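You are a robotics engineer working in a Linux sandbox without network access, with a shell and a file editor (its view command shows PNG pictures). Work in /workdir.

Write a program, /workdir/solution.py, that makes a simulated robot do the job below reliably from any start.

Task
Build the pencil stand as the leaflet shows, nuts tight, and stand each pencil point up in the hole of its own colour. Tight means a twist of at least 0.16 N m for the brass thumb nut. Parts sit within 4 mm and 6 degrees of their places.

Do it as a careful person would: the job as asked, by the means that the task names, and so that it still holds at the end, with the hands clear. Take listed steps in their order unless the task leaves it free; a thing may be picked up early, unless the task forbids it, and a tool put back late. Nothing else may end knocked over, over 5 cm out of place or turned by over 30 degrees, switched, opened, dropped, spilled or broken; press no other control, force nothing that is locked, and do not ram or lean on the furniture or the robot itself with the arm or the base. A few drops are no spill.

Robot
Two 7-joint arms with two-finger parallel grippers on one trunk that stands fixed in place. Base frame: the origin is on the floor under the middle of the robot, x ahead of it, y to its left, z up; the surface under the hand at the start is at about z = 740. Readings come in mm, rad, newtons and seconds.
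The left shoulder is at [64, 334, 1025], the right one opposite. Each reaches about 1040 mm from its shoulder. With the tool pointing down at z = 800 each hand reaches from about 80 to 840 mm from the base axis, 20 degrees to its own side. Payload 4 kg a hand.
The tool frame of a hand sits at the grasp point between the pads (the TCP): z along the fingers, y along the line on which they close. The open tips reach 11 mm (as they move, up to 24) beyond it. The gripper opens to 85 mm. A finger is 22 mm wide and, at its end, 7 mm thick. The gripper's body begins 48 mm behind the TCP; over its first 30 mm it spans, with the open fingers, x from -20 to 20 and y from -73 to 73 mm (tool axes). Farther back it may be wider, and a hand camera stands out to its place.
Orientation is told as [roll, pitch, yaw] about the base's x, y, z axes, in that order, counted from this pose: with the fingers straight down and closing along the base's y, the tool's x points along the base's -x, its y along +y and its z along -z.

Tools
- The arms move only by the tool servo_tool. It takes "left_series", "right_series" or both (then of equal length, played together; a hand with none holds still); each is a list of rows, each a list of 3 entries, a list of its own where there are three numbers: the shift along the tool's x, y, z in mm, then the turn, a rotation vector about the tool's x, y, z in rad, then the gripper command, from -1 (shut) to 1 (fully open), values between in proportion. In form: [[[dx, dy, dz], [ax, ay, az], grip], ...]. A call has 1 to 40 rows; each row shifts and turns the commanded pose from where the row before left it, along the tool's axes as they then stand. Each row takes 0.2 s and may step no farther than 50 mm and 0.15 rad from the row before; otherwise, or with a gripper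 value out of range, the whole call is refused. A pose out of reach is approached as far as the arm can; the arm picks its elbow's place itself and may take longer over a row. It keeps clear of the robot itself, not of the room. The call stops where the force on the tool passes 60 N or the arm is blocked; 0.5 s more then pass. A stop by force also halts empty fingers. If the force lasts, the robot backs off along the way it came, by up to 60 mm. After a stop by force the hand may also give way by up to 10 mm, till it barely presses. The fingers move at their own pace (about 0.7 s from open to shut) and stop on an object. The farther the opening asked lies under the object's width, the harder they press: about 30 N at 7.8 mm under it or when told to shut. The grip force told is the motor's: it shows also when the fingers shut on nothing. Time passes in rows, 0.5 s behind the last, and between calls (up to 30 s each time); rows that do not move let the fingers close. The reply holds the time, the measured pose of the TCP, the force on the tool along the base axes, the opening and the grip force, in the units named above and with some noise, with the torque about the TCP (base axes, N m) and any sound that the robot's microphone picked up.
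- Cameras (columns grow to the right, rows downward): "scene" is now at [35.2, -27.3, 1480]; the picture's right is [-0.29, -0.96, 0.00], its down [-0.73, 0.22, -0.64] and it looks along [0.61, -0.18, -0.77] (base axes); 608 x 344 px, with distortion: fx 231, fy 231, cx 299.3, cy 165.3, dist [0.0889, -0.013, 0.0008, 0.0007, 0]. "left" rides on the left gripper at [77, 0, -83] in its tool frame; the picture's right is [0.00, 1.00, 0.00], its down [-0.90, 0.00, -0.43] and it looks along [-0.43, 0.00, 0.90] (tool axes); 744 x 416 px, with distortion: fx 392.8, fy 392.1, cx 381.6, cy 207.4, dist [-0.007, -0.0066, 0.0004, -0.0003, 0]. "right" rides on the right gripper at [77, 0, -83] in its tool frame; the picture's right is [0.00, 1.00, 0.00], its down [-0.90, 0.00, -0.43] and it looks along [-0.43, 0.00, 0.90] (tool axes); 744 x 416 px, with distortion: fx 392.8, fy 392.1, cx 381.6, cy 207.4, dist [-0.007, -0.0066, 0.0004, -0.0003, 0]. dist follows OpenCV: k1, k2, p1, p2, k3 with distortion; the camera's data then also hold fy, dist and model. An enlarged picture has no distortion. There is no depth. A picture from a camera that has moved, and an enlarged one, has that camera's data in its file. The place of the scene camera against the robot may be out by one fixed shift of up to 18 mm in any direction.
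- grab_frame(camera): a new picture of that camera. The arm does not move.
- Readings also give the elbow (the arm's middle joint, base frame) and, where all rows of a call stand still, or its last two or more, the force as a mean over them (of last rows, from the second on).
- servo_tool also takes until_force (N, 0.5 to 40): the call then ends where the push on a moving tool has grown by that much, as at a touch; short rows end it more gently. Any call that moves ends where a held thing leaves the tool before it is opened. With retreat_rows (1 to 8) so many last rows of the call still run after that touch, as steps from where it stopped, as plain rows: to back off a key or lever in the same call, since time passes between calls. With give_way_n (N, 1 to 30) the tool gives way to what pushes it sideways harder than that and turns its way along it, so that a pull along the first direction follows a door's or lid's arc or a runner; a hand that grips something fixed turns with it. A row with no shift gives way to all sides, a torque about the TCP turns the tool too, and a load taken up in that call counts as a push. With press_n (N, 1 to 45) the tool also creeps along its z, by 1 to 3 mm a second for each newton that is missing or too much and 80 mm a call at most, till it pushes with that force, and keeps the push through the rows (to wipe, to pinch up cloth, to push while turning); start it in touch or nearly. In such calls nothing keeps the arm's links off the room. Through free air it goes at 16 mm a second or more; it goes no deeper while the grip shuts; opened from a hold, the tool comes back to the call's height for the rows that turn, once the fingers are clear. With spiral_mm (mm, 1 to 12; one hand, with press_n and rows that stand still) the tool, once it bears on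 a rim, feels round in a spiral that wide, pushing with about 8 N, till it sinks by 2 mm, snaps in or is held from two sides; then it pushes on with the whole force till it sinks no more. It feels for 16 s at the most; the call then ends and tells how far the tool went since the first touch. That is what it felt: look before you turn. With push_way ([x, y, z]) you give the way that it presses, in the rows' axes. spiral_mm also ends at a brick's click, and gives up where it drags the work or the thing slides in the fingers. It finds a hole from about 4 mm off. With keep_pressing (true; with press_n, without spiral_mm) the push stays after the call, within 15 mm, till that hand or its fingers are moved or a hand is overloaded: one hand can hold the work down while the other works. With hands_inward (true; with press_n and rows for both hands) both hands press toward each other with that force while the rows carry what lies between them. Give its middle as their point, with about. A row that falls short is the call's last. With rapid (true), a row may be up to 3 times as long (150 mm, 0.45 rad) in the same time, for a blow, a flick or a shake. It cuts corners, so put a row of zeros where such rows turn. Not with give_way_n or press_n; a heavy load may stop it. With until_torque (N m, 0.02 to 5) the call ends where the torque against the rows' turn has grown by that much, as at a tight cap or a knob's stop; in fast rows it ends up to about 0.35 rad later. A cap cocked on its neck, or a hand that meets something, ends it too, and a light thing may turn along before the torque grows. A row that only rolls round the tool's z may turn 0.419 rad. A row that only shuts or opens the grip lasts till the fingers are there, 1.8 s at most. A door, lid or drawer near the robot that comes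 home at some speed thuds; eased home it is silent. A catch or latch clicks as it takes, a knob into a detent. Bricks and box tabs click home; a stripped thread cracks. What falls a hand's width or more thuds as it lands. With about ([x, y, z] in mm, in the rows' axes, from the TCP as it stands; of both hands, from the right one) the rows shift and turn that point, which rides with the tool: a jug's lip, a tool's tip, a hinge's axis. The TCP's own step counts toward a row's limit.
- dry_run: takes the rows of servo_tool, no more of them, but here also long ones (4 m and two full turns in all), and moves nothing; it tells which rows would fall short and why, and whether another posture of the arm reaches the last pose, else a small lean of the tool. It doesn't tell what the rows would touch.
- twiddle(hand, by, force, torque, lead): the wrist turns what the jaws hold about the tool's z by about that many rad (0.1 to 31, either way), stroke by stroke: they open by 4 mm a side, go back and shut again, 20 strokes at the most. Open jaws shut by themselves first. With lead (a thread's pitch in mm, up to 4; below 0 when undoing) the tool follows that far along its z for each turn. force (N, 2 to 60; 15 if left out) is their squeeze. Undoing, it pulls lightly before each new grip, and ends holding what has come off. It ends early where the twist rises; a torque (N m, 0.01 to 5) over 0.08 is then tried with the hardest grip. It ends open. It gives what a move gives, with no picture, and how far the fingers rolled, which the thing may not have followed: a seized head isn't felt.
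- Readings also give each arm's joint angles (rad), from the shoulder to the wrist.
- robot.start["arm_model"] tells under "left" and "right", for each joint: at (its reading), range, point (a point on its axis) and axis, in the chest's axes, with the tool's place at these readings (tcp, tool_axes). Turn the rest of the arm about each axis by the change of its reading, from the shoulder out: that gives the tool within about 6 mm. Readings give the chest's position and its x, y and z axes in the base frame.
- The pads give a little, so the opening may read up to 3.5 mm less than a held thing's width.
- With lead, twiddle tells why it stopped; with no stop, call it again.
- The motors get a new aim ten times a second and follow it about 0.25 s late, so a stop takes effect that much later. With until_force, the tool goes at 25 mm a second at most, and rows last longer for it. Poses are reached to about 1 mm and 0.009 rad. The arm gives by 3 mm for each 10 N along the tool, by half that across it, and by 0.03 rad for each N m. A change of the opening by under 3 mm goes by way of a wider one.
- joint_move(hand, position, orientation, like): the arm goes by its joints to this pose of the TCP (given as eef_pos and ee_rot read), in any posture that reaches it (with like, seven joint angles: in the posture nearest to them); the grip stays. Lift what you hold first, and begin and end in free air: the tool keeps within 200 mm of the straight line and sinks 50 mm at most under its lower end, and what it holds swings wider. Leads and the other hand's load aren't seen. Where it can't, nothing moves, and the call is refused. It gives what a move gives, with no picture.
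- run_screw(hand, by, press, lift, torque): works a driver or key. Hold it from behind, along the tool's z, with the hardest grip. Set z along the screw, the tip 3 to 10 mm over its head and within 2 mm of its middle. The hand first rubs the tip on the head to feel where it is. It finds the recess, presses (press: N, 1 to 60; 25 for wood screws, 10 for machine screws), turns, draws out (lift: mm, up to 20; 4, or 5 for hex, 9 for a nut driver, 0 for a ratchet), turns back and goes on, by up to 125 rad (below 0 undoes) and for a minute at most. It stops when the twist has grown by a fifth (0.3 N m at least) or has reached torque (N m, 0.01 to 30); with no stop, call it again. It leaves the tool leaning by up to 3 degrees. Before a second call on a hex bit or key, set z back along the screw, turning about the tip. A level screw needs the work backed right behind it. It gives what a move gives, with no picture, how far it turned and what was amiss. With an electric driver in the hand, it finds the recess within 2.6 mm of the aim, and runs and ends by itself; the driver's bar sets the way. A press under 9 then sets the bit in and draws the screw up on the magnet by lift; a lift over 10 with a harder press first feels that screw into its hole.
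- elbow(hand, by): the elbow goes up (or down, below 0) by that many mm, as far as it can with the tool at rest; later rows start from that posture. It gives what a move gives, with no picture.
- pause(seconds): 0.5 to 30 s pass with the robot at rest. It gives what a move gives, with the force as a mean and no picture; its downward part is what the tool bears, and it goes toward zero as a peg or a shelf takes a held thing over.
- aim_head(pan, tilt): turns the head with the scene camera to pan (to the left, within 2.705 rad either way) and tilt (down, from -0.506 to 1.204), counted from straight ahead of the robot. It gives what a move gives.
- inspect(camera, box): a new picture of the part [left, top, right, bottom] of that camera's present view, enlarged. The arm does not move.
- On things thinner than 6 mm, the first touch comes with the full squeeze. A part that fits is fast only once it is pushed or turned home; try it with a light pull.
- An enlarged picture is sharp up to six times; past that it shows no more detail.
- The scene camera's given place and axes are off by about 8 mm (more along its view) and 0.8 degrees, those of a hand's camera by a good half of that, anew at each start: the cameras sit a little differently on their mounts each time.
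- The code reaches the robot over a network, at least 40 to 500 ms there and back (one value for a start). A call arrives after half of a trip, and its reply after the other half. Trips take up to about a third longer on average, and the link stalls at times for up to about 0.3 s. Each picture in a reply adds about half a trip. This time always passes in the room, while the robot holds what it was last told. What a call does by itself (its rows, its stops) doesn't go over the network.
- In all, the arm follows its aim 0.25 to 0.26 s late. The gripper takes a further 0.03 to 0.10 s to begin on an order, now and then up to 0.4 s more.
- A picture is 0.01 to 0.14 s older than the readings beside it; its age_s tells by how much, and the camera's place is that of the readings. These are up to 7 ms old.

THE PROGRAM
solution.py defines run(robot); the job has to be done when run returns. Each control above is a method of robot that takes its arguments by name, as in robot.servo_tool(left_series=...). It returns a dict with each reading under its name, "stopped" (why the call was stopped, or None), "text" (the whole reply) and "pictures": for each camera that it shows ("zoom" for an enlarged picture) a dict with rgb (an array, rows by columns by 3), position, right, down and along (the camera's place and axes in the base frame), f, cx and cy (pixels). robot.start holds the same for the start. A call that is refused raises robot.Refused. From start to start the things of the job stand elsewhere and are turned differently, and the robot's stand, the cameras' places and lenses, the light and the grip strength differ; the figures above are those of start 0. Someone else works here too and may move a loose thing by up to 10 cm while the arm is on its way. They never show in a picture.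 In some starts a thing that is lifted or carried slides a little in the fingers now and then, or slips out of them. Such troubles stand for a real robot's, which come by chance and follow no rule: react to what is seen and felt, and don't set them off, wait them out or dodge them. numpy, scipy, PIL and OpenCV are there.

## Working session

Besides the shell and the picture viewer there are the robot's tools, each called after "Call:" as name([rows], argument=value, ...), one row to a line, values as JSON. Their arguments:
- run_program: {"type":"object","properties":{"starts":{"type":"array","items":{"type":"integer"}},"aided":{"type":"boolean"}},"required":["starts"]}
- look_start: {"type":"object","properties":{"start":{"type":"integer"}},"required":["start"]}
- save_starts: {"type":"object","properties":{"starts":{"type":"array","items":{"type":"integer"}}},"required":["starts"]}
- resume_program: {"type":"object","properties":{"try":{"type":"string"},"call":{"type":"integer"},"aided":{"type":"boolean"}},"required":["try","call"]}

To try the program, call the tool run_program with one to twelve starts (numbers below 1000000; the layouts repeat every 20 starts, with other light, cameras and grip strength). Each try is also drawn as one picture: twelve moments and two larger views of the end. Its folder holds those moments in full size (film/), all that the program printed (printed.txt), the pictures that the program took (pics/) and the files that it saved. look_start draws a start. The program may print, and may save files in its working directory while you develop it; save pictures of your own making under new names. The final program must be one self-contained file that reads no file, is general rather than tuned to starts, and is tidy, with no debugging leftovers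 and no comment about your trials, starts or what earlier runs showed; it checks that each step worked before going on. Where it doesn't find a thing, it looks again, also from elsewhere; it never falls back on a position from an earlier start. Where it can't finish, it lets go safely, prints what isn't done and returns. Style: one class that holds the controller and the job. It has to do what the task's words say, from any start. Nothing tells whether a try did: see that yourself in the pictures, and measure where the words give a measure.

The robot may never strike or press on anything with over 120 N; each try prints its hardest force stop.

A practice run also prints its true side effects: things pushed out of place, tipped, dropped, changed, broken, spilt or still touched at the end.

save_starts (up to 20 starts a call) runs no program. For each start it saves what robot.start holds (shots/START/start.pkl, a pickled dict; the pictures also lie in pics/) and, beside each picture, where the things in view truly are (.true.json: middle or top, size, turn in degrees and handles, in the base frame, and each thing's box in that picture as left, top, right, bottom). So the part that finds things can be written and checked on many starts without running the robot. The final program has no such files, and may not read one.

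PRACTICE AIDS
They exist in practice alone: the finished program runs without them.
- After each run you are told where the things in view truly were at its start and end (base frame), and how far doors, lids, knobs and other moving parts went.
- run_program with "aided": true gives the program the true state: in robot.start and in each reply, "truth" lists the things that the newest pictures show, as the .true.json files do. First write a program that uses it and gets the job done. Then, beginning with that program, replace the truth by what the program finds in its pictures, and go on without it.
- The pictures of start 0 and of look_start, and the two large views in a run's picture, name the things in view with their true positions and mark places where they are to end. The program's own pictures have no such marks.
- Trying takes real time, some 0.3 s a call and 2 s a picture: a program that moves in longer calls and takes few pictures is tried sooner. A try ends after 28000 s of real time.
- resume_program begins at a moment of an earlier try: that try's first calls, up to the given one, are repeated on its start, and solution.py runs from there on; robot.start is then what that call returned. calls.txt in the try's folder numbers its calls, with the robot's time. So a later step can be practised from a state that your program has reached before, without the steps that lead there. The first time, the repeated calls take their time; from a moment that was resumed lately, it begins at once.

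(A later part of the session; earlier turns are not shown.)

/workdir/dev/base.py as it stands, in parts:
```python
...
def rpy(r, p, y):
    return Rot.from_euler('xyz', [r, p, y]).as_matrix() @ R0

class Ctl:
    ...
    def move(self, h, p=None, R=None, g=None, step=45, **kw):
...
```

Call:
run_program(starts=[0], aided=true)

```text
start 0: the program ran to its end; ended at 19 s after 16 calls; force stops 0; side effects: none; picture: runs/003_start0/film.png
truly, at the start (base frame, mm): stone stand base middle [612.0, -211.0, 786.0], turned -90.0 degrees; walnut spacer middle [656.0, 45.0, 773.0], turned 45.0 degrees; walnut spacer middle [766.0, -34.0, 765.0], turned -28.0 degrees; walnut spacer middle [650.0, -94.0, 765.0], turned -180.0 degrees; colour wheel ring middle [630.0, 168.0, 764.0], turned -15.0 degrees; teal brush cup middle [796.0, 99.0, 782.0], turned 91.0 degrees; signal red pencil middle [681.0, -507.0, 760.0], turned 175.0 degrees; bright orange pencil middle [694.0, -383.0, 760.0], turned 175.0 degrees; canary yellow pencil middle [679.0, -582.0, 760.0], turned -5.0 degrees; meadow green pencil middle [688.0, -433.0, 760.0], turned 175.0 degrees; lake teal pencil middle [699.0, -333.0, 760.0], turned 175.0 degrees; true blue pencil middle [683.0, -533.0, 760.0], turned -5.0 degrees; royal purple pencil middle [686.0, -458.0, 760.0], turned 175.0 degrees; lotus pink pencil middle [675.0, -607.0, 760.0], turned 175.0 degrees; chalk white pencil middle [694.0, -408.0, 760.0], turned 175.0 degrees; mist grey pencil middle [677.0, -557.0, 760.0], turned 175.0 degrees
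truly, at the end (base frame, mm): stone stand base middle [612.0, -211.0, 786.0], turned -90.0 degrees; walnut spacer middle [656.0, 45.0, 773.0], turned 45.0 degrees; walnut spacer middle [766.0, -34.0, 765.0], turned -28.0 degrees; walnut spacer middle [650.0, -94.0, 765.0], turned -180.0 degrees; colour wheel ring middle [630.0, 168.0, 764.0], turned -15.0 degrees; teal brush cup middle [796.0, 99.0, 782.0], turned 91.0 degrees; signal red pencil middle [681.0, -507.0, 760.0], turned 175.0 degrees; bright orange pencil middle [694.0, -383.0, 760.0], turned 175.0 degrees; canary yellow pencil middle [679.0, -582.0, 760.0], turned -5.0 degrees; meadow green pencil middle [688.0, -433.0, 760.0], turned 175.0 degrees; lake teal pencil middle [699.0, -333.0, 760.0], turned 175.0 degrees; true blue pencil middle [683.0, -533.0, 760.0], turned -5.0 degrees; royal purple pencil middle [686.0, -458.0, 760.0], turned 175.0 degrees; lotus pink pencil middle [675.0, -607.0, 760.0], turned 175.0 degrees; chalk white pencil middle [694.0, -408.0, 760.0], turned 175.0 degrees; mist grey pencil middle [677.0, -557.0, 760.0], turned 175.0 degrees
1.0, 0.0, 0.0], [0.0, 1.0, 0.0], [0.0, 0.0, 1.0]]
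head pan, tilt: [-0.29, 0.874]
time: 4.6
left_eef_pos: [450.7, 400.8, 1050.8]
left_ee_rot: [0.0, -0.002, 0.0]
left_contact_force: [0.9, -0.6, 0.4]
left_torque: [0.01, 0.0, 0.02]
left_grip_width: 85.1
left_finger_force: 0.0
left_joint angles: [-0.824, 0.33, -0.876, 1.573, 0.257, 1.358, 3.061]
left_elbow: [140.1, 434.0, 1423.7]
right_eef_pos: [477.3, -496.6, 1083.1]
right_ee_rot: [0.0, 0.0, 0.0]
right_contact_force: [-0.3, -0.6, 0.7]
right_torque: [-0.02, -0.04, -0.02]
right_grip_width: 85.3
right_finger_force: 0.1
right_joint angles: [0.206, 0.41, 0.918, 1.361, -0.323, 1.525, -2.456]
right_elbow: [231.2, -305.2, 1408.3]
chest position: [-0.0, -0.0, 1024.9]
chest axes: [[1.0, 0.0, 0.0], [0.0, 1.0, 0.0], [0.0, 0.0, 1.0]]
head pan, tilt: [-0.152, 0.702] []
2.71 times; it has an f, cx and cy of its own {'position': array([  49.4,  -16.2, 1497.5]), 'right': array([-0.1516, -0.9884,  0.    ]), 'down': array([-0.6381,  0.0978, -0.7637]), 'along': array([ 0.7549, -0.1158, -0.6455]), 'f': 625.0, 'cx': 249.7, 'cy': 305.8, 'age_s': 0.053, 'rgb': (346, 608, 3)}
right to [ 620. -200. 1020.] at [ 619.8 -196.8 1016.9] rot err 0.0057 None t 8.0 []
{'position': array([ 506.1, -195.5, 1021. ]), 'right': array([-7.e-04,  1.e+00, -1.e-03]), 'down': array([0.324 , 0.0012, 0.946 ]), 'along': array([ 9.46e-01,  3.00e-04, -3.24e-01]), 'f': 952.7, 'cx': 571.4, 'cy': 507.6, 'age_s': 0.048, 'rgb': (417, 744, 3)}
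{'position': array([ 506.1, -195.6, 1021. ]), 'right': array([-6.e-04,  1.e+00, -1.e-03]), 'down': array([0.3241, 0.0012, 0.946 ]), 'along': array([ 9.460e-01,  3.000e-04, -3.241e-01]), 'f': 949.0, 'cx': 82.6, 'cy': 507.3, 'age_s': 0.051, 'rgb': (417, 744, 3)}
{'position': array([ 506.1, -195.6, 1020.9]), 'right': array([-6.0e-04,  1.0e+00, -1.1e-03]), 'down': array([0.3241, 0.0013, 0.946 ]), 'along': array([ 9.460e-01,  3.000e-04, -3.241e-01]), 'f': 958.4, 'cx': 571.9, 'cy': 189.9, 'age_s': 0.022, 'rgb': (417, 744, 3)}
{'position': array([ 506.1, -195.6, 1020.9]), 'right': array([-6.0e-04,  1.0e+00, -1.2e-03]), 'down': array([0.3241, 0.0013, 0.946 ]), 'along': array([ 9.460e-01,  3.000e-04, -3.241e-01]), 'f': 956.0, 'cx': 81.8, 'cy': 189.8, 'age_s': 0.026, 'rgb': (417, 744, 3)}
right to [ 600. -200.  920.] at [ 601.  -202.4  922.1] rot err 0.0064 None t 12.4 []
right to [ 660. -470.  920.] at [ 661.3 -467.9  916.8] rot err 0.005 None t 15.1 []
left to [620. 160. 860.] at [621.2 158.8 859.4] rot err 0.002 None t 18.8 []
taken
```

```bash
cd /workdir; ls runs/003_start0 runs/003_start0/pics; cat runs/003_start0/calls.txt; head -30 runs/003_start0/printed.txt
```

```text
runs/003_start0:
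calls.txt
film
film.png
pics
printed.txt
solution.py

runs/003_start0/pics:
000_left.json
000_left.png
000_right.json
000_right.png
000_scene.json
000_scene.png
003_scene.json
003_scene.png
004_zoom.json
004_zoom.png
006_right.json
006_right.png
007_zoom.json
007_zoom.png
008_zoom.json
008_zoom.png
009_zoom.json
009_zoom.png
010_zoom.json
010_zoom.png
013_right.json
013_right.png
015_right.json
015_right.png
018_left.json
018_left.png
1 3.2 s servo_tool
2 4.6 s aim_head
3 4.9 s grab_frame
4 5.4 s inspect
5 8.0 s servo_tool
6 8.3 s grab_frame
7 8.8 s inspect
8 9.2 s inspect
9 9.7 s inspect
10 10.2 s inspect
11 12.4 s servo_tool
12 12.7 s grab_frame
13 15.1 s servo_tool
14 15.4 s grab_frame
15 18.8 s servo_tool
16 19.1 s grab_frame
left to [ 450.  400. 1050.] at [ 450.8  401.1 1051.1] rot err 0.004 None t 3.2 []
time: 3.2
left_eef_pos: [450.8, 401.1, 1051.1]
left_ee_rot: [-0.004, -0.002, 0.0]
left_contact_force: [-0.2, -0.1, -0.2]
left_torque: [0.02, 0.0, 0.0]
left_grip_width: 85.1
left_finger_force: 0.0
left_joint angles: [-0.831, 0.332, -0.881, 1.571, 0.257, 1.36, 3.063]
left_elbow: [142.5, 433.6, 1425.4]
right_eef_pos: [477.3, -496.7, 1082.9]
right_ee_rot: [0.0, 0.0, 0.0]
right_contact_force: [-0.3, -0.5, 0.2]
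right_torque: [0.01, 0.01, -0.02]
right_grip_width: 85.3
right_finger_force: 0.1
right_joint angles: [0.204, 0.41, 0.918, 1.36, -0.323, 1.525, -2.456]
right_elbow: [228.0, -301.2, 1410.6]
left joints allow a turn about the tool's z of: [0.873, -6.283]
chest position: [-0.0, -0.0, 1024.9]
chest axes: [[1.0, 0.0, 0.0], [0.0, 1.0, 0.0], [0.0, 0.0, 1.0]]
head pan, tilt: [-0.29, 0.874]
time: 4.6
left_eef_pos: [450.7, 400.8, 1050.8]
left_ee_rot: [0.0, -0.002, 0.0]
left_contact_force: [0.9, -0.6, 0.4]
left_torque: [0.01, 0.0, 0.02]
left_grip_width: 85.1
left_finger_force: 0.0
left_joint angles: [-0.824, 0.33, -0.876, 1.573, 0.257, 1.358, 3.061]
```

View /workdir/runs/003_start0/film.png

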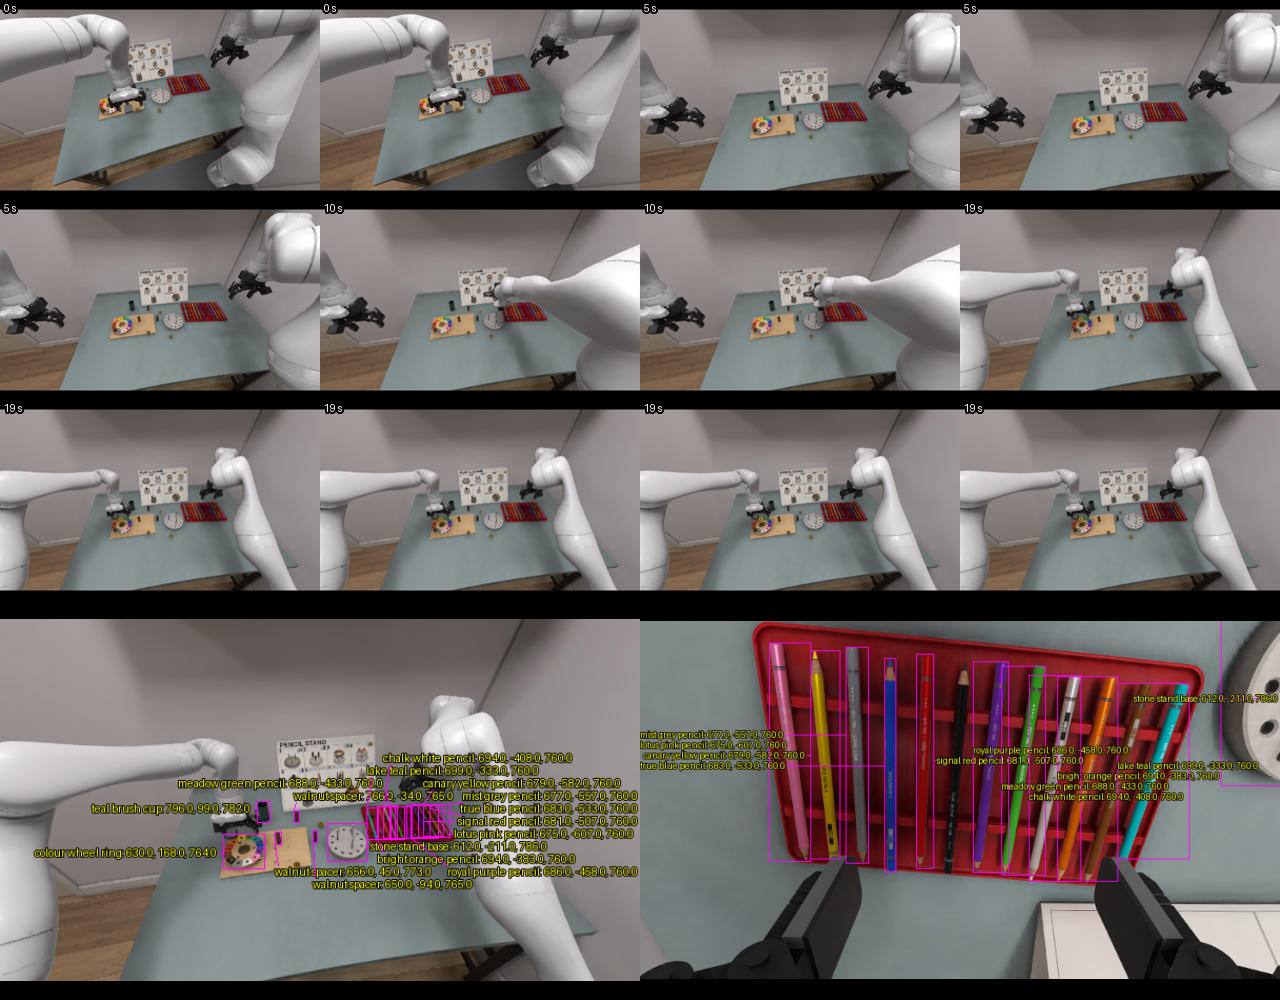

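View /workdir/runs/003_start0/pics/006_right.png

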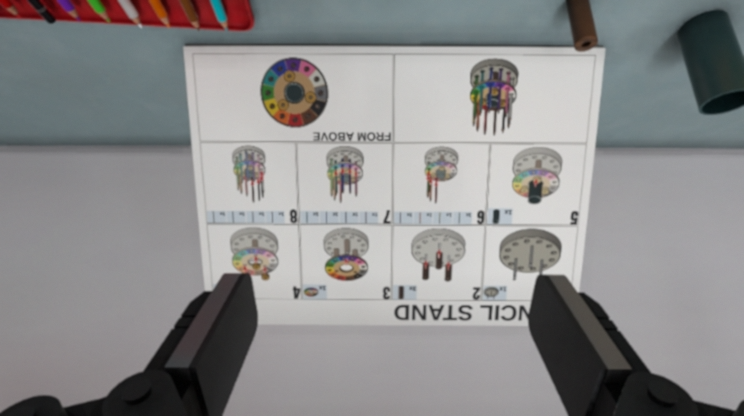

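```bash
cd /workdir; python3 -c "
from PIL import Image
W=Image.new('RGB',(744*2,417*2))
for i,n in enumerate([7,8,9,10]):
    W.paste(Image.open(f'runs/003_start0/pics/{n:03d}_zoom.png'),((i%2)*744,(i//2)*417))
W.rotate(180).save('tmp/leaf.png')
"
```

```text
(no output)
```

View /workdir/tmp/leaf.png

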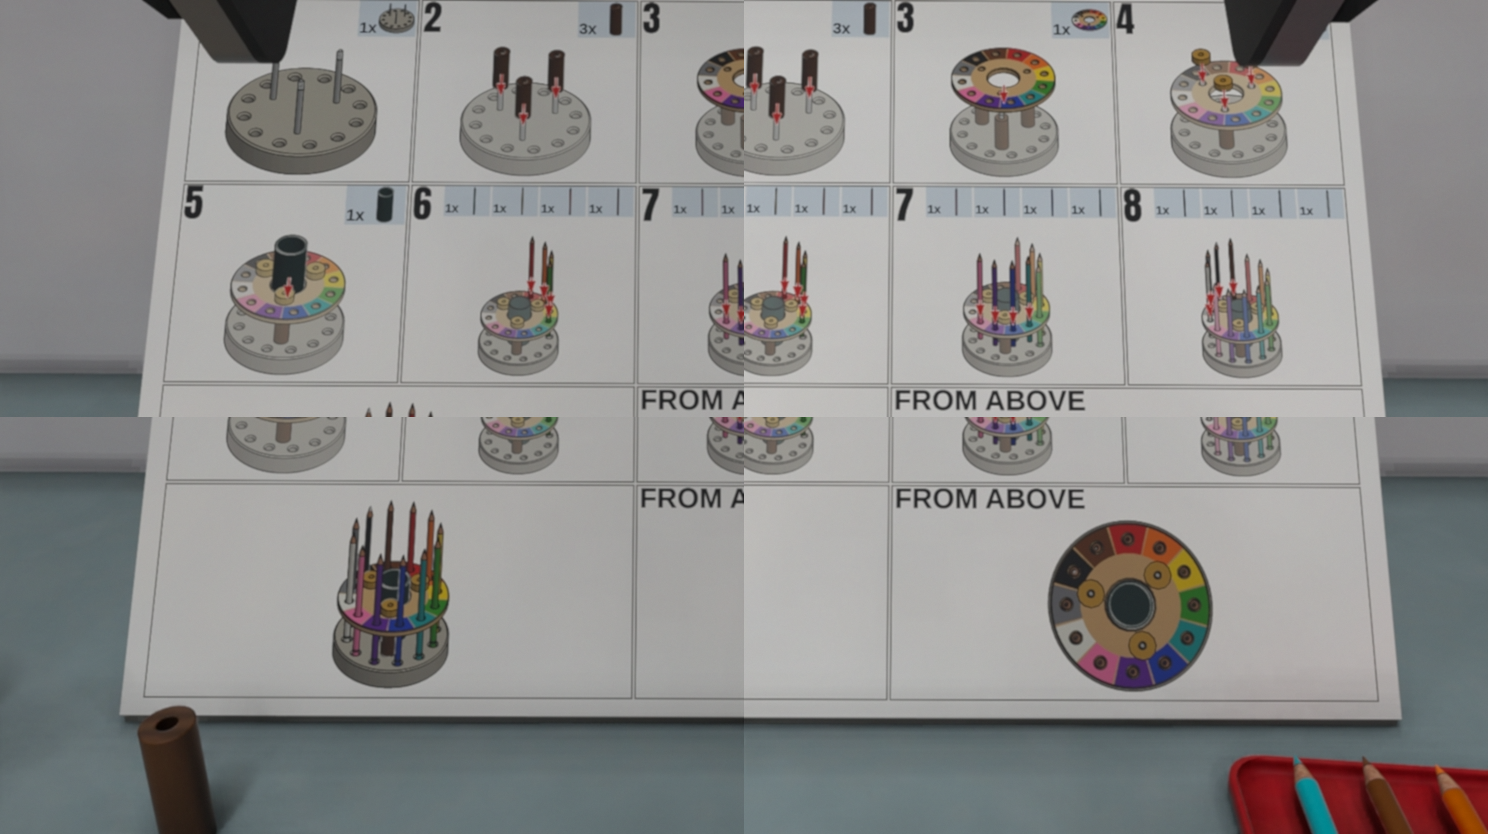

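View /workdir/runs/003_start0/pics/013_right.png

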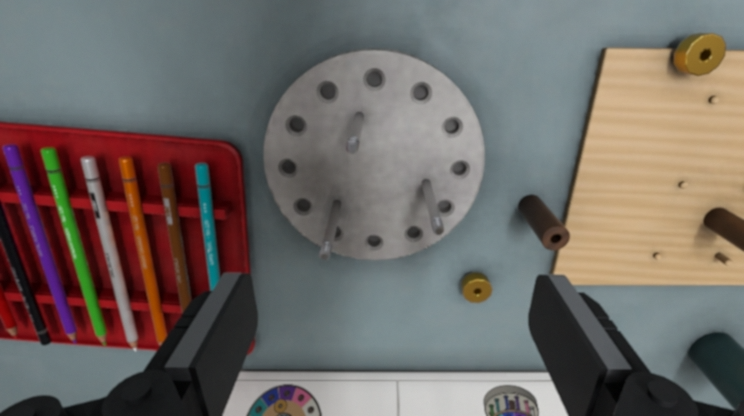

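View /workdir/runs/003_start0/pics/015_right.png

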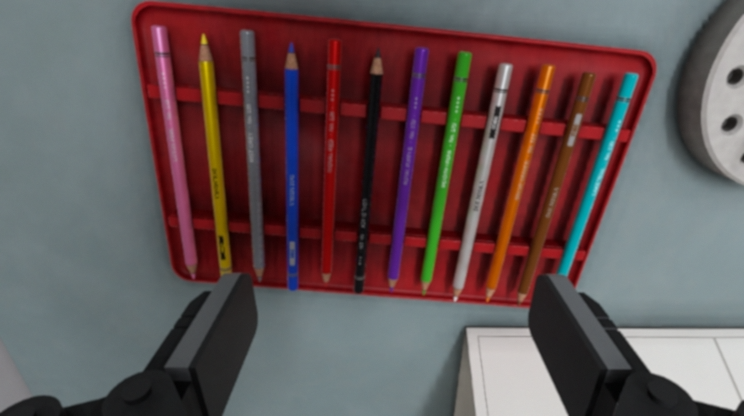

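View /workdir/runs/003_start0/pics/018_left.png

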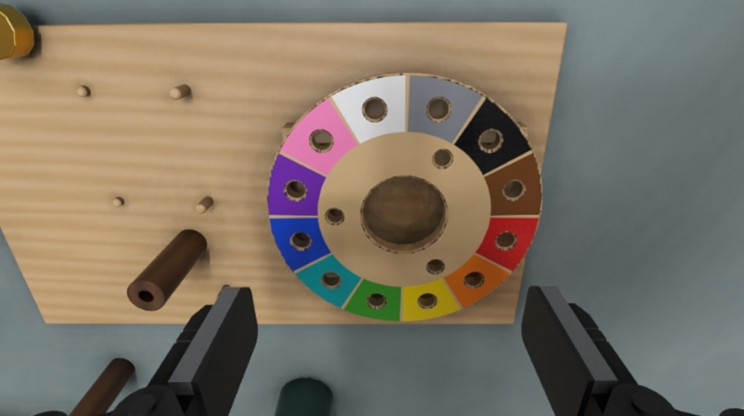

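```bash
cd /workdir; cat dev/base.py > solution.py; cat >> solution.py <<'EOF'
import time
def run(robot):
    c = Ctl(robot)
    c.move('left', [450, 300, 1050])
    def show(tag):
        r = c.last
        print(tag, r['time'], r['right_eef_pos'], r['right_ee_rot'], r['right_contact_force'], r['right_joint angles'], r['stopped'])
    c.move('right', [500, -400, 1000], rpy(0, 0, -1.5)); show('a')
    c.move('right', [550, -200, 950], rpy(0, 0, -3.0)); show('b')
    print(c.last['text'])
    for i in range(2):
        c.last = robot.pause(seconds=1); show('pause')
    for i in range(2):
        c.last = robot.servo_tool(right_series=[[[0,0,0],[0,0,0],1]]); show('zero')
    for d in ([0.3,0,0],[0.3,0,0],[0.3,0,0],[0.3,0,0],[-1,0,0],[-1,0,0],[0,1,0],[0,1,0],[0,-2,0],[0,0,1],[0,0,1],[0,0,-2],[0,0,20],[0,0,20],[0,0,-40],[20,0,0],[-20,0,0],[0,20,0],[0,-20,0]):
        c.last = robot.servo_tool(right_series=[[d,[0,0,0],1]]); show(str(d))
    for d in ([0,0,40],[0,0,-40],[40,0,0],[-40,0,0]):
        c.last = robot.servo_tool(right_series=[[d,[0,0,0],1]]*2+[[[0,0,0],[0,0,0],1]]*3); show(str(d)+'x2+3z')
    for a in ([0.005,0,0],[0.005,0,0],[-0.01,0,0],[0,0.005,0],[0,0.005,0],[0,-0.01,0]):
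        c.last = robot.servo_tool(right_series=[[[0,0,0],a,1]]); show(str(a))
    r = robot.dry_run(right_series=[[[400,0,0],[0,0,0],1]])
    print(r)
    r = robot.dry_run(right_series=[[[40,0,0],[0,0,0],1]])
    print(r)
    for g in (0.5, 0, -0.5, -0.8, -1):
        c.last = robot.servo_tool(right_series=[[[0,0,0],[0,0,0],g]])
        print(g, c.last['right_grip_width'], c.last['right_finger_force'], c.last['time'])
        robot.grab_frame(camera='right')
    print({k:v for k,v in c.last.items() if k not in('text',)})
EOF
```

```text
(no output)
```

Call:
run_program(starts=[1])

```text
start 1: the program ran to its end; ended at 46 s after 48 calls; force stops 0; side effects: none; picture: runs/004_start1/film.png
truly, at the start (base frame, mm): stone stand base middle [649.0, -204.0, 786.0], turned 175.0 degrees; walnut spacer middle [471.0, -41.0, 748.0], turned -80.0 degrees; walnut spacer middle [549.0, 1.0, 773.0], turned -136.0 degrees; walnut spacer middle [579.0, -69.0, 773.0], turned -17.0 degrees; colour wheel ring middle [589.0, 161.0, 764.0], turned -15.0 degrees; teal brush cup middle [433.0, 80.0, 782.0], turned -147.0 degrees; signal red pencil middle [599.0, -525.0, 760.0], turned 178.0 degrees; bright orange pencil middle [606.0, -400.0, 760.0], turned 178.0 degrees; canary yellow pencil middle [601.0, -600.0, 760.0], turned -2.0 degrees; meadow green pencil middle [602.0, -450.0, 760.0], turned 178.0 degrees; lake teal pencil middle [607.0, -350.0, 760.0], turned 178.0 degrees; true blue pencil middle [603.0, -550.0, 760.0], turned -2.0 degrees; royal purple pencil middle [601.0, -475.0, 760.0], turned 178.0 degrees; lotus pink pencil middle [598.0, -625.0, 760.0], turned 178.0 degrees; chalk white pencil middle [607.0, -425.0, 760.0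], turned 178.0 degrees; mist grey pencil middle [598.0, -575.0, 760.0], turned 178.0 degrees
truly, at the end (base frame, mm): stone stand base middle [649.0, -204.0, 786.0], turned 175.0 degrees; walnut spacer middle [471.0, -41.0, 748.0], turned -80.0 degrees; walnut spacer middle [549.0, 1.0, 773.0], turned -136.0 degrees; walnut spacer middle [579.0, -69.0, 773.0], turned -17.0 degrees; colour wheel ring middle [589.0, 161.0, 764.0], turned -15.0 degrees; teal brush cup middle [433.0, 80.0, 782.0], turned -147.0 degrees; signal red pencil middle [599.0, -525.0, 760.0], turned 178.0 degrees; bright orange pencil middle [606.0, -400.0, 760.0], turned 178.0 degrees; canary yellow pencil middle [601.0, -600.0, 760.0], turned -2.0 degrees; meadow green pencil middle [602.0, -450.0, 760.0], turned 178.0 degrees; lake teal pencil middle [607.0, -350.0, 760.0], turned 178.0 degrees; true blue pencil middle [603.0, -550.0, 760.0], turned -2.0 degrees; royal purple pencil middle [601.0, -475.0, 760.0], turned 178.0 degrees; lotus pink pencil middle [598.0, -625.0, 760.0], turned 178.0 degrees; chalk white pencil middle [607.0, -425.0, 760.0], turned 178.0 degrees; mist grey pencil middle [598.0, -575.0, 760.0], turned 178.0 degrees
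2.3] [0.005, -0.002, -1.222] [-0.3, 0.2, -0.5] [0.524, 1.082, 1.979, 1.641, -1.03, 1.89, -3.054] None
[0.005, 0, 0] 35.5 [473.6, -443.3, 1003.2] [0.003, -0.002, -1.222] [0.3, 0.7, -0.5] [0.525, 1.08, 1.981, 1.639, -1.028, 1.894, -3.058] None
[0.005, 0, 0] 36.3 [475.1, -443.0, 1003.0] [-0.009, -0.005, -1.221] [-0.7, -0.4, -0.1] [0.522, 1.096, 1.99, 1.625, -1.031, 1.908, -3.061] None
[-0.01, 0, 0] 37.1 [475.1, -443.0, 1003.3] [0.006, -0.002, -1.222] [0.9, 0.1, -0.5] [0.522, 1.089, 1.988, 1.635, -1.037, 1.904, -3.056] None
[0, 0.005, 0] 37.9 [475.0, -443.0, 1003.1] [0.004, -0.002, -1.222] [0.5, 0.2, 0.5] [0.522, 1.091, 1.988, 1.635, -1.037, 1.904, -3.056] None
[0, 0.005, 0] 38.7 [475.1, -442.8, 1003.1] [0.009, 0.005, -1.222] [-0.1, 0.1, -0.4] [0.518, 1.086, 1.984, 1.635, -1.038, 1.908, -3.054] None
[0, -0.01, 0] 39.5 [475.1, -442.6, 1003.1] [0.003, -0.002, -1.222] [-0.5, -0.1, -0.7] [0.524, 1.091, 1.988, 1.635, -1.037, 1.904, -3.056] None
{'stopped': None, 'text': 'right hand would fall short: row 1 (row 1: joint 6, 7 at its end (1 is at the shoulder); short by 293.0 mm and 0.0 rad; another posture of the arm reaches the last pose)', 'right hand would fall short': 'row 1 (row 1: joint 6, 7 at its end (1 is at the shoulder); short by 293.0 mm and 0.0 rad; another posture of the arm reaches the last pose)', 'pictures': {}}
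{'stopped': None, 'text': 'every row is in reach', 'every row is in reach': '', 'pictures': {}}
0.5 63.8 0.1 40.7
0 42.0 0.0 42.1
-0.5 21.2 0.0 43.2
-0.8 8.4 0.2 44.4
-1 0.1 28.0 45.5
{'stopped': None, 'time': 45.5, 'left_eef_pos': [448.5, 299.0, 1048.8], 'left_ee_rot': [0.0, 0.0, 0.0], 'left_contact_force': [-0.3, 0.4, -0.4], 'left_mean force': [-0.33, 0.01, 0.18], 'left_torque': [-0.01, 0.01, 0.0], 'left_grip_width': 85.4, 'left_finger_force': 0.2, 'left_joint angles': [0.061, 0.204, -0.019, 1.618, 0.003, 1.318, 3.061], 'left_elbow': [143.5, 330.5, 1438.6], 'right_eef_pos': [475.2, -442.6, 1003.0], 'right_ee_rot': [0.003, -0.002, -1.222], 'right_contact_force': [-0.4, -0.7, 0.1], 'right_mean force': [-0.24, -0.11, -0.17], 'right_torque': [0.01, 0.01, 0.03], 'right_grip_width': 0.1, 'right_finger_force': 28.0, 'right_joint angles': [0.524, 1.091, 1.988, 1.635, -1.037, 1.904, -3.056], 'right_elbow': [394.7, -155.7, 1213.0], "right joints allow a turn about the tool's z of": [0.0, -6.283], 'chest position': [0.0, 0.1, 1024.7], 'chest axes': [[1.0, 0.0, 0.0], [0.0, 1.0, 0.0], [0.0, 0.0, 1.0]], 'head pan, tilt': [-0.278, 0.932], 'pictures': {}}
```

```bash
cd /workdir; cat runs/004_start1/printed.txt
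```

```text
left to [ 450.  300. 1050.] at [ 448.6  299.  1048.9] rot err 0.002 None t 2.5 []
right to [ 500. -400. 1000.] at [ 494.  -432.8 1005.7] rot err 0.2781 None t 5.5 []
a 5.5 [494.0, -432.8, 1005.7] [0.004, -0.005, -1.222] [0.2, -0.4, -0.9] [0.482, 1.196, 2.096, 1.578, -1.145, 2.049, -3.06] None
right to [ 550. -200.  950.] at [ 492.7 -432.6 1004.6] rot err 1.778 None t 6.3 []
b 6.3 [492.7, -432.6, 1004.6] [0.005, -0.002, -1.222] [-0.9, 0.0, -0.2] [0.482, 1.194, 2.094, 1.581, -1.143, 2.047, -3.056] None
time: 6.3
left_eef_pos: [448.6, 299.0, 1048.7]
left_ee_rot: [0.0, 0.0, 0.0]
left_contact_force: [0.7, -0.3, -0.2]
left_torque: [0.03, -0.02, -0.01]
left_grip_width: 85.4
left_finger_force: 0.1
left_joint angles: [0.061, 0.206, -0.019, 1.618, 0.003, 1.318, 3.061]
left_elbow: [143.5, 330.5, 1438.6]
right_eef_pos: [492.7, -432.6, 1004.6]
right_ee_rot: [0.005, -0.002, -1.222]
right_contact_force: [-0.9, 0.0, -0.2]
right_torque: [0.0, 0.0, -0.02]
right_grip_width: 85.1
right_finger_force: 0.0
right_joint angles: [0.482, 1.194, 2.094, 1.581, -1.143, 2.047, -3.056]
right_elbow: [420.1, -162.9, 1171.9]
right hand out of reach, approached as far as the arm can: row 1 (row 1: joint 6, 7 at its end (1 is at the shoulder); short by 18.0 mm and 0.14 rad)
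right joints allow a turn about the tool's z of: [0.0, -6.283]
chest position: [0.0, 0.1, 1024.7]
chest axes: [[1.0, 0.0, 0.0], [0.0, 1.0, 0.0], [0.0, 0.0, 1.0]]
head pan, tilt: [-0.278, 0.932]
pause 7.9 [492.7, -432.7, 1004.5] [0.005, -0.002, -1.222] [-0.6, 0.4, 0.7] [0.482, 1.194, 2.094, 1.581, -1.143, 2.047, -3.056] None
pause 9.5 [492.7, -432.7, 1004.5] [0.005, -0.002, -1.222] [0.2, 0.3, -0.2] [0.482, 1.194, 2.094, 1.581, -1.143, 2.047, -3.056] None
zero 10.3 [492.7, -432.7, 1004.5] [0.005, -0.002, -1.222] [0.2, -0.9, -0.6] [0.482, 1.194, 2.094, 1.581, -1.143, 2.047, -3.056] None
zero 11.1 [492.7, -432.7, 1004.5] [0.005, -0.002, -1.222] [0.2, 0.6, -0.3] [0.482, 1.194, 2.094, 1.581, -1.143, 2.047, -3.056] None
[0.3, 0, 0] 11.9 [492.7, -432.7, 1004.5] [0.005, -0.002, -1.222] [0.0, -0.3, 0.0] [0.482, 1.194, 2.094, 1.581, -1.143, 2.047, -3.056] None
[0.3, 0, 0] 12.7 [493.0, -431.9, 1004.6] [0.005, -0.002, -1.222] [0.4, -0.6, 0.1] [0.483, 1.194, 2.094, 1.581, -1.143, 2.049, -3.058] None
[0.3, 0, 0] 13.5 [493.0, -431.9, 1004.5] [0.005, -0.002, -1.222] [0.0, 0.4, -0.1] [0.483, 1.196, 2.094, 1.581, -1.143, 2.049, -3.058] None
[0.3, 0, 0] 14.3 [493.0, -432.0, 1003.6] [0.005, -0.002, -1.222] [-1.0, 0.2, 0.8] [0.483, 1.196, 2.094, 1.585, -1.143, 2.047, -3.058] None
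[-1, 0, 0] 15.2 [493.6, -433.2, 1003.5] [0.003, -0.002, -1.222] [-0.1, 0.1, 0.0] [0.48, 1.196, 2.091, 1.581, -1.145, 2.046, -3.058] None
[-1, 0, 0] 15.9 [493.2, -434.0, 1004.5] [0.005, -0.002, -1.222] [0.4, -0.3, 0.4] [0.478, 1.194, 2.091, 1.578, -1.143, 2.047, -3.056] None
[0, 1, 0] 17.5 [495.2, -433.7, 1003.7] [0.003, -0.002, -1.222] [0.2, 0.8, 0.0] [0.478, 1.196, 2.089, 1.574, -1.148, 2.046, -3.061] None
[0, 1, 0] 18.5 [495.3, -433.0, 1003.7] [0.005, -0.002, -1.222] [0.1, -0.3, -0.4] [0.48, 1.196, 2.089, 1.574, -1.148, 2.046, -3.063] None
[0, -2, 0] 19.3 [495.0, -434.3, 1003.6] [0.003, -0.002, -1.222] [0.4, -0.1, 0.6] [0.476, 1.196, 2.087, 1.576, -1.147, 2.046, -3.061] None
[0, 0, 1] 20.1 [495.2, -433.0, 1002.7] [0.005, -0.002, -1.222] [0.2, -0.5, 0.1] [0.48, 1.196, 2.087, 1.578, -1.148, 2.044, -3.063] None
[0, 0, 1] 20.9 [495.2, -433.2, 1001.5] [0.005, -0.002, -1.222] [-0.3, 0.3, 0.1] [0.48, 1.197, 2.086, 1.58, -1.15, 2.042, -3.063] None
[0, 0, -2] 21.7 [494.9, -433.5, 1002.9] [0.003, -0.002, -1.222] [-1.1, 0.4, -0.1] [0.478, 1.196, 2.087, 1.578, -1.147, 2.044, -3.063] None
[0, 0, 20] 22.5 [495.4, -432.7, 982.4] [0.005, -0.002, -1.222] [0.7, -0.9, -0.8] [0.489, 1.225, 2.066, 1.62, -1.166, 2.014, -3.053] None
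[0, 0, 20] 23.3 [495.9, -434.3, 962.9] [0.005, -0.002, -1.222] [0.0, -1.0, -0.2] [0.503, 1.225, 2.009, 1.655, -1.166, 1.948, -3.056] None
[0, 0, -40] 24.3 [494.7, -434.9, 1003.7] [0.005, -0.004, -1.222] [-0.2, 0.1, 0.0] [0.473, 1.199, 2.093, 1.576, -1.15, 2.049, -3.058] None
[20, 0, 0] 25.1 [486.8, -418.0, 1004.6] [0.005, -0.004, -1.222] [-0.5, -0.4, 0.3] [0.522, 1.197, 2.114, 1.613, -1.129, 2.051, -3.058] None
[-20, 0, 0] 25.9 [495.1, -436.2, 1004.5] [0.003, 0.0, -1.222] [0.5, -0.7, -0.5] [0.473, 1.19, 2.082, 1.569, -1.145, 2.042, -3.061] None
[0, 20, 0] 26.7 [496.3, -436.5, 1004.2] [0.003, -0.002, -1.222] [-0.8, -0.1, 0.7] [0.471, 1.19, 2.082, 1.567, -1.147, 2.042, -3.065] None
[0, -20, 0] 28.2 [476.5, -443.2, 1004.2] [0.003, -0.002, -1.222] [-0.1, 0.1, 0.0] [0.492, 1.147, 2.056, 1.627, -1.082, 1.983, -3.019] None
[0, 0, 40]x2+3z 29.8 [477.7, -445.8, 923.1] [0.005, -0.002, -1.222] [0.0, 1.1, -0.1] [0.517, 1.222, 1.913, 1.775, -1.152, 1.81, -2.993] None
[0, 0, -40]x2+3z 31.4 [476.7, -444.1, 1002.1] [0.005, -0.002, -1.222] [0.3, -0.1, 0.6] [0.511, 1.107, 2.002, 1.63, -1.052, 1.922, -3.047] None
[40, 0, 0]x2+3z 33.0 [446.5, -368.3, 1003.3] [0.003, -0.002, -1.222] [-0.2, -0.3, -0.1] [0.703, 1.161, 2.145, 1.761, -1.014, 1.995, -3.06] None
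[-40, 0, 0]x2+3z 34.7 [473.4, -444.3, 1002.3] [0.005, -0.002, -1.222] [-0.3, 0.2, -0.5] [0.524, 1.082, 1.979, 1.641, -1.03, 1.89, -3.054] None
[0.005, 0, 0] 35.5 [473.6, -443.3, 1003.2] [0.003, -0.002, -1.222] [0.3, 0.7, -0.5] [0.525, 1.08, 1.981, 1.639, -1.028, 1.894, -3.058] None
[0.005, 0, 0] 36.3 [475.1, -443.0, 1003.0] [-0.009, -0.005, -1.221] [-0.7, -0.4, -0.1] [0.522, 1.096, 1.99, 1.625, -1.031, 1.908, -3.061] None
[-0.01, 0, 0] 37.1 [475.1, -443.0, 1003.3] [0.006, -0.002, -1.222] [0.9, 0.1, -0.5] [0.522, 1.089, 1.988, 1.635, -1.037, 1.904, -3.056] None
[0, 0.005, 0] 37.9 [475.0, -443.0, 1003.1] [0.004, -0.002, -1.222] [0.5, 0.2, 0.5] [0.522, 1.091, 1.988, 1.635, -1.037, 1.904, -3.056] None
[0, 0.005, 0] 38.7 [475.1, -442.8, 1003.1] [0.009, 0.005, -1.222] [-0.1, 0.1, -0.4] [0.518, 1.086, 1.984, 1.635, -1.038, 1.908, -3.054] None
[0, -0.01, 0] 39.5 [475.1, -442.6, 1003.1] [0.003, -0.002, -1.222] [-0.5, -0.1, -0.7] [0.524, 1.091, 1.988, 1.635, -1.037, 1.904, -3.056] None
{'stopped': None, 'text': 'right hand would fall short: row 1 (row 1: joint 6, 7 at its end (1 is at the shoulder); short by 293.0 mm and 0.0 rad; another posture of the arm reaches the last pose)', 'right hand would fall short': 'row 1 (row 1: joint 6, 7 at its end (1 is at the shoulder); short by 293.0 mm and 0.0 rad; another posture of the arm reaches the last pose)', 'pictures': {}}
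{'stopped': None, 'text': 'every row is in reach', 'every row is in reach': '', 'pictures': {}}
0.5 63.8 0.1 40.7
0 42.0 0.0 42.1
-0.5 21.2 0.0 43.2
-0.8 8.4 0.2 44.4
-1 0.1 28.0 45.5
{'stopped': None, 'time': 45.5, 'left_eef_pos': [448.5, 299.0, 1048.8], 'left_ee_rot': [0.0, 0.0, 0.0], 'left_contact_force': [-0.3, 0.4, -0.4], 'left_mean force': [-0.33, 0.01, 0.18], 'left_torque': [-0.01, 0.01, 0.0], 'left_grip_width': 85.4, 'left_finger_force': 0.2, 'left_joint angles': [0.061, 0.204, -0.019, 1.618, 0.003, 1.318, 3.061], 'left_elbow': [143.5, 330.5, 1438.6], 'right_eef_pos': [475.2, -442.6, 1003.0], 'right_ee_rot': [0.003, -0.002, -1.222], 'right_contact_force': [-0.4, -0.7, 0.1], 'right_mean force': [-0.24, -0.11, -0.17], 'right_torque': [0.01, 0.01, 0.03], 'right_grip_width': 0.1, 'right_finger_force': 28.0, 'right_joint angles': [0.524, 1.091, 1.988, 1.635, -1.037, 1.904, -3.056], 'right_elbow': [394.7, -155.7, 1213.0], "right joints allow a turn about the tool's z of": [0.0, -6.283], 'chest position': [0.0, 0.1, 1024.7], 'chest axes': [[1.0, 0.0, 0.0], [0.0, 1.0, 0.0], [0.0, 0.0, 1.0]], 'head pan, tilt': [-0.278, 0.932], 'pictures': {}}
```

```bash
cd /workdir; cat dev/base.py > solution.py; cat >> solution.py <<'EOF'
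import pickle
def run(robot):
    c = Ctl(robot)
    log = []
    def show(tag):
        r = c.last
        print(tag, r['time'], r['right_eef_pos'], r['right_ee_rot'], r['right_joint angles'], r['stopped'])
    c.move('left', [400, 350, 1050], rpy(0, 0, -1.0))
    c.move('right', [500, -400, 1050], rpy(0, 0, 1.5)); show('a')
    c.move('right', [550, -200, 950], rpy(0, 0, 3.0)); show('b')
    for i in range(1):
        c.last = robot.pause(seconds=1); show('pause')
    for i in range(2):
        c.last = robot.servo_tool(right_series=[[[0,0,0],[0,0,0],1]]); show('zero')
    for d in ([0.3,0,0],[0.3,0,0],[0.3,0,0],[0.3,0,0],[0.3,0,0],[0.3,0,0],[-0.3,0,0],[-0.3,0,0],[-0.3,0,0],[-0.3,0,0],[-0.3,0,0],[-0.3,0,0],[0,0.3,0],[0,0.3,0],[0,0.3,0],[0,0.3,0],[0,0.3,0],[0,-.3,0],[0,-.3,0],[0,-.3,0],[0,-.3,0],[0,-.3,0],[0,0,1],[0,0,1],[0,0,-2],[0,0,20],[0,0,20],[0,0,-40],[20,0,0],[-20,0,0],[0,20,0],[0,-20,0]):
        c.last = robot.servo_tool(right_series=[[d,[0,0,0],1]]); show(str(d))
    for d in ([0,0,40],[0,0,-40],[40,0,0],[-40,0,0]):
        c.last = robot.servo_tool(right_series=[[d,[0,0,0],1]]*2+[[[0,0,0],[0,0,0],1]]*3); show(str(d)+'x2+3z')
    for i in range(10):
        c.last = robot.servo_tool(right_series=[[[0,0,6],[0,0,0],1]]); show('down6')
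    for a in ([0.003,0,0],[0.003,0,0],[0.003,0,0],[-0.009,0,0],[0,0.003,0],[0,0.003,0],[0,0.003,0],[0,-0.009,0]):
        c.last = robot.servo_tool(right_series=[[[0,0,0],a,1]]); show(str(a))
    print('x'*2000)
EOF
```

```text
(no output)
```

Call:
run_program(starts=[1])

```text
start 1: the program ran to its end; ended at 60 s after 60 calls; force stops 0; side effects: none; picture: runs/005_start1/film.png
truly, at the start (base frame, mm): stone stand base middle [649.0, -204.0, 786.0], turned 175.0 degrees; walnut spacer middle [471.0, -41.0, 748.0], turned -80.0 degrees; walnut spacer middle [549.0, 1.0, 773.0], turned -136.0 degrees; walnut spacer middle [579.0, -69.0, 773.0], turned -17.0 degrees; colour wheel ring middle [589.0, 161.0, 764.0], turned -15.0 degrees; teal brush cup middle [433.0, 80.0, 782.0], turned -147.0 degrees; signal red pencil middle [599.0, -525.0, 760.0], turned 178.0 degrees; bright orange pencil middle [606.0, -400.0, 760.0], turned 178.0 degrees; canary yellow pencil middle [601.0, -600.0, 760.0], turned -2.0 degrees; meadow green pencil middle [602.0, -450.0, 760.0], turned 178.0 degrees; lake teal pencil middle [607.0, -350.0, 760.0], turned 178.0 degrees; true blue pencil middle [603.0, -550.0, 760.0], turned -2.0 degrees; royal purple pencil middle [601.0, -475.0, 760.0], turned 178.0 degrees; lotus pink pencil middle [598.0, -625.0, 760.0], turned 178.0 degrees; chalk white pencil middle [607.0, -425.0, 760.0], turned 178.0 degrees; mist grey pencil middle [598.0, -575.0, 760.0], turned 178.0 degrees
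truly, at the end (base frame, mm): stone stand base middle [649.0, -204.0, 786.0], turned 175.0 degrees; walnut spacer middle [471.0, -41.0, 748.0], turned -80.0 degrees; walnut spacer middle [549.0, 1.0, 773.0], turned -136.0 degrees; walnut spacer middle [579.0, -69.0, 773.0], turned -17.0 degrees; colour wheel ring middle [589.0, 161.0, 764.0], turned -15.0 degrees; teal brush cup middle [433.0, 80.0, 782.0], turned -147.0 degrees; signal red pencil middle [599.0, -525.0, 760.0], turned 178.0 degrees; bright orange pencil middle [606.0, -400.0, 760.0], turned 178.0 degrees; canary yellow pencil middle [601.0, -600.0, 760.0], turned -2.0 degrees; meadow green pencil middle [602.0, -450.0, 760.0], turned 178.0 degrees; lake teal pencil middle [607.0, -350.0, 760.0], turned 178.0 degrees; true blue pencil middle [603.0, -550.0, 760.0], turned -2.0 degrees; royal purple pencil middle [601.0, -475.0, 760.0], turned 178.0 degrees; lotus pink pencil middle [598.0, -625.0, 760.0], turned 178.0 degrees; chalk white pencil middle [607.0, -425.0, 760.0], turned 178.0 degrees; mist grey pencil middle [598.0, -575.0, 760.0], turned 178.0 degrees
.005, -0.508] None
[0, 0.003, 0] 58.0 [550.0, -200.7, 888.0] [0.0, -0.002, 2.998] [0.138, 0.628, -0.19, 1.522, 0.131, 1.005, -0.508] None
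[0, 0.003, 0] 58.8 [549.6, -200.7, 888.9] [0.002, 0.007, 2.998] [0.141, 0.623, -0.188, 1.531, 0.136, 0.995, -0.513] None
[0, 0.003, 0] 59.6 [549.6, -200.6, 889.0] [0.002, 0.007, 2.998] [0.141, 0.623, -0.188, 1.531, 0.136, 0.995, -0.511] None
[0, -0.009, 0] 60.4 [550.9, -201.2, 888.8] [0.0, -0.002, 2.998] [0.138, 0.63, -0.19, 1.518, 0.131, 1.009, -0.506] None
xxxxxxxxxxxxxxxxxxxxxxxxxxxxxxxxxxxxxxxxxxxxxxxxxxxxxxxxxxxxxxxxxxxxxxxxxxxxxxxxxxxxxxxxxxxxxxxxxxxxxxxxxxxxxxxxxxxxxxxxxxxxxxxxxxxxxxxxxxxxxxxxxxxxxxxxxxxxxxxxxxxxxxxxxxxxxxxxxxxxxxxxxxxxxxxxxxxxxxxxxxxxxxxxxxxxxxxxxxxxxxxxxxxxxxxxxxxxxxxxxxxxxxxxxxxxxxxxxxxxxxxxxxxxxxxxxxxxxxxxxxxxxxxxxxxxxxxxxxxxxxxxxxxxxxxxxxxxxxxxxxxxxxxxxxxxxxxxxxxxxxxxxxxxxxxxxxxxxxxxxxxxxxxxxxxxxxxxxxxxxxxxxxxxxxxxxxxxxxxxxxxxxxxxxxxxxxxxxxxxxxxxxxxxxxxxxxxxxxxxxxxxxxxxxxxxxxxxxxxxxxxxxxxxxxxxxxxxxxxxxxxxxxxxxxxxxxxxxxxxxxxxxxxxxxxxxxxxxxxxxxxxxxxxxxxxxxxxxxxxxxxxxxxxxxxxxxxxxxxxxxxxxxxxxxxxxxxxxxxxxxxxxxxxxxxxxxxxxxxxxxxxxxxxxxxxxxxxxxxxxxxxxxxxxxxxxxxxxxxxxxxxxxxxxxxxxxxxxxxxxxxxxxxxxxxxxxxxxxxxxxxxxxxxxxxxxxxxxxxxxxxxxxxxxxxxxxxxxxxxxxxxxxxxxxxxxxxxxxxxxxxxxxxxxxxxxxxxxxxxxxxxxxxxxxxxxxxxxxxxxxxxxxxxxxxxxxxxxxxxxxxxxxxxxxxxxxxxxxxxxxxxxxxxxxxxxxxxxxxxxxxxxxxxxxxxxxxxxxxxxxxxxxxxxxxxxxxxxxxxxxxxxxxxxxxxxxxxxxxxxxxxxxxxxxxxxxxxxxxxxxxxxxxxxxxxxxxxxxxxxxxxxxxxxxxxxxxxxxxxxxxxxxxxxxxxxxxxxxxxxxxxxxxxxxxxxxxxxxxxxxxxxxxxxxxxxxxxxxxxxxxxxxxxxxxxxxxxxxxxxxxxxxxxxxxxxxxxxxxxxxxxxxxxxxxxxxxxxxxxxxxxxxxxxxxxxxxxxxxxxxxxxxxxxxxxxxxxxxxxxxxxxxxxxxxxxxxxxxxxxxxxxxxxxxxxxxxxxxxxxxxxxxxxxxxxxxxxxxxxxxxxxxxxxxxxxxxxxxxxxxxxxxxxxxxxxxxxxxxxxxxxxxxxxxxxxxxxxxxxxxxxxxxxxxxxxxxxxxxxxxxxxxxxxxxxxxxxxxxxxxxxxxxxxxxxxxxxxxxxxxxxxxxxxxxxxxxxxxxxxxxxxxxxxxxxxxxxxxxxxxxxxxxxxxxxxxxxxxxxxxxxxxxxxxxxxxxxxxxxxxxxxxxxxxxxxxxxxxxxxxxxxxxxxxxxxxxxxxxxxxxxxxxxxxxxxxxxxxxxxxxxxxxxxxxxxxxxxxxxxxxxxxxxxxxxxxxxxxxxxxxxxxxxxxxxxxxxxxxxxxxxxxxxxxxxxxxxxxxxxxxxxxxxxxxxxxxxxxxxxxxxxxxxxxxxxxxxxxxxxxxxxxxxxxxxxxxxxxxxxxxxxxxxxxxxxxxxxxxxxxxxxxxxxxxxxxxxxxxxxxxxxxxxxxxxxxxxxxxxxxxxxxxxxxxxxxxxxxxxxxxxxxxxxxxxxxxxxxxxxxxxxxxxxxxxxxxxxxxxxxxxxxxxxxxxxxxxxxxxxxxxxxxxxxxxxxxxxxxxxxxxxxxxxxxxxxxxxxxxxxxxxxxxxxxxxxxxxxxxxxxxxxxxxxxxxxxxxxxxxxxxxxxxxxxxxxxxxxxxxxxxxxxxxxxxxxxxxxxxxxxxxxxxxxxxxxxxxxxxxxxxxxxxxxxxxxxxxxxxxxxxxxxxxxxxxxxxxxxxxxxxxxxxxxxxxxxxxxxxxxxxxxxxxxxxxxxxxxxxxxxxxxxxxxxxxxxxxxxxxxxxxxxxxxxxxxxxxxxxxxxxxxxxxxxxxxxxxxxx
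```

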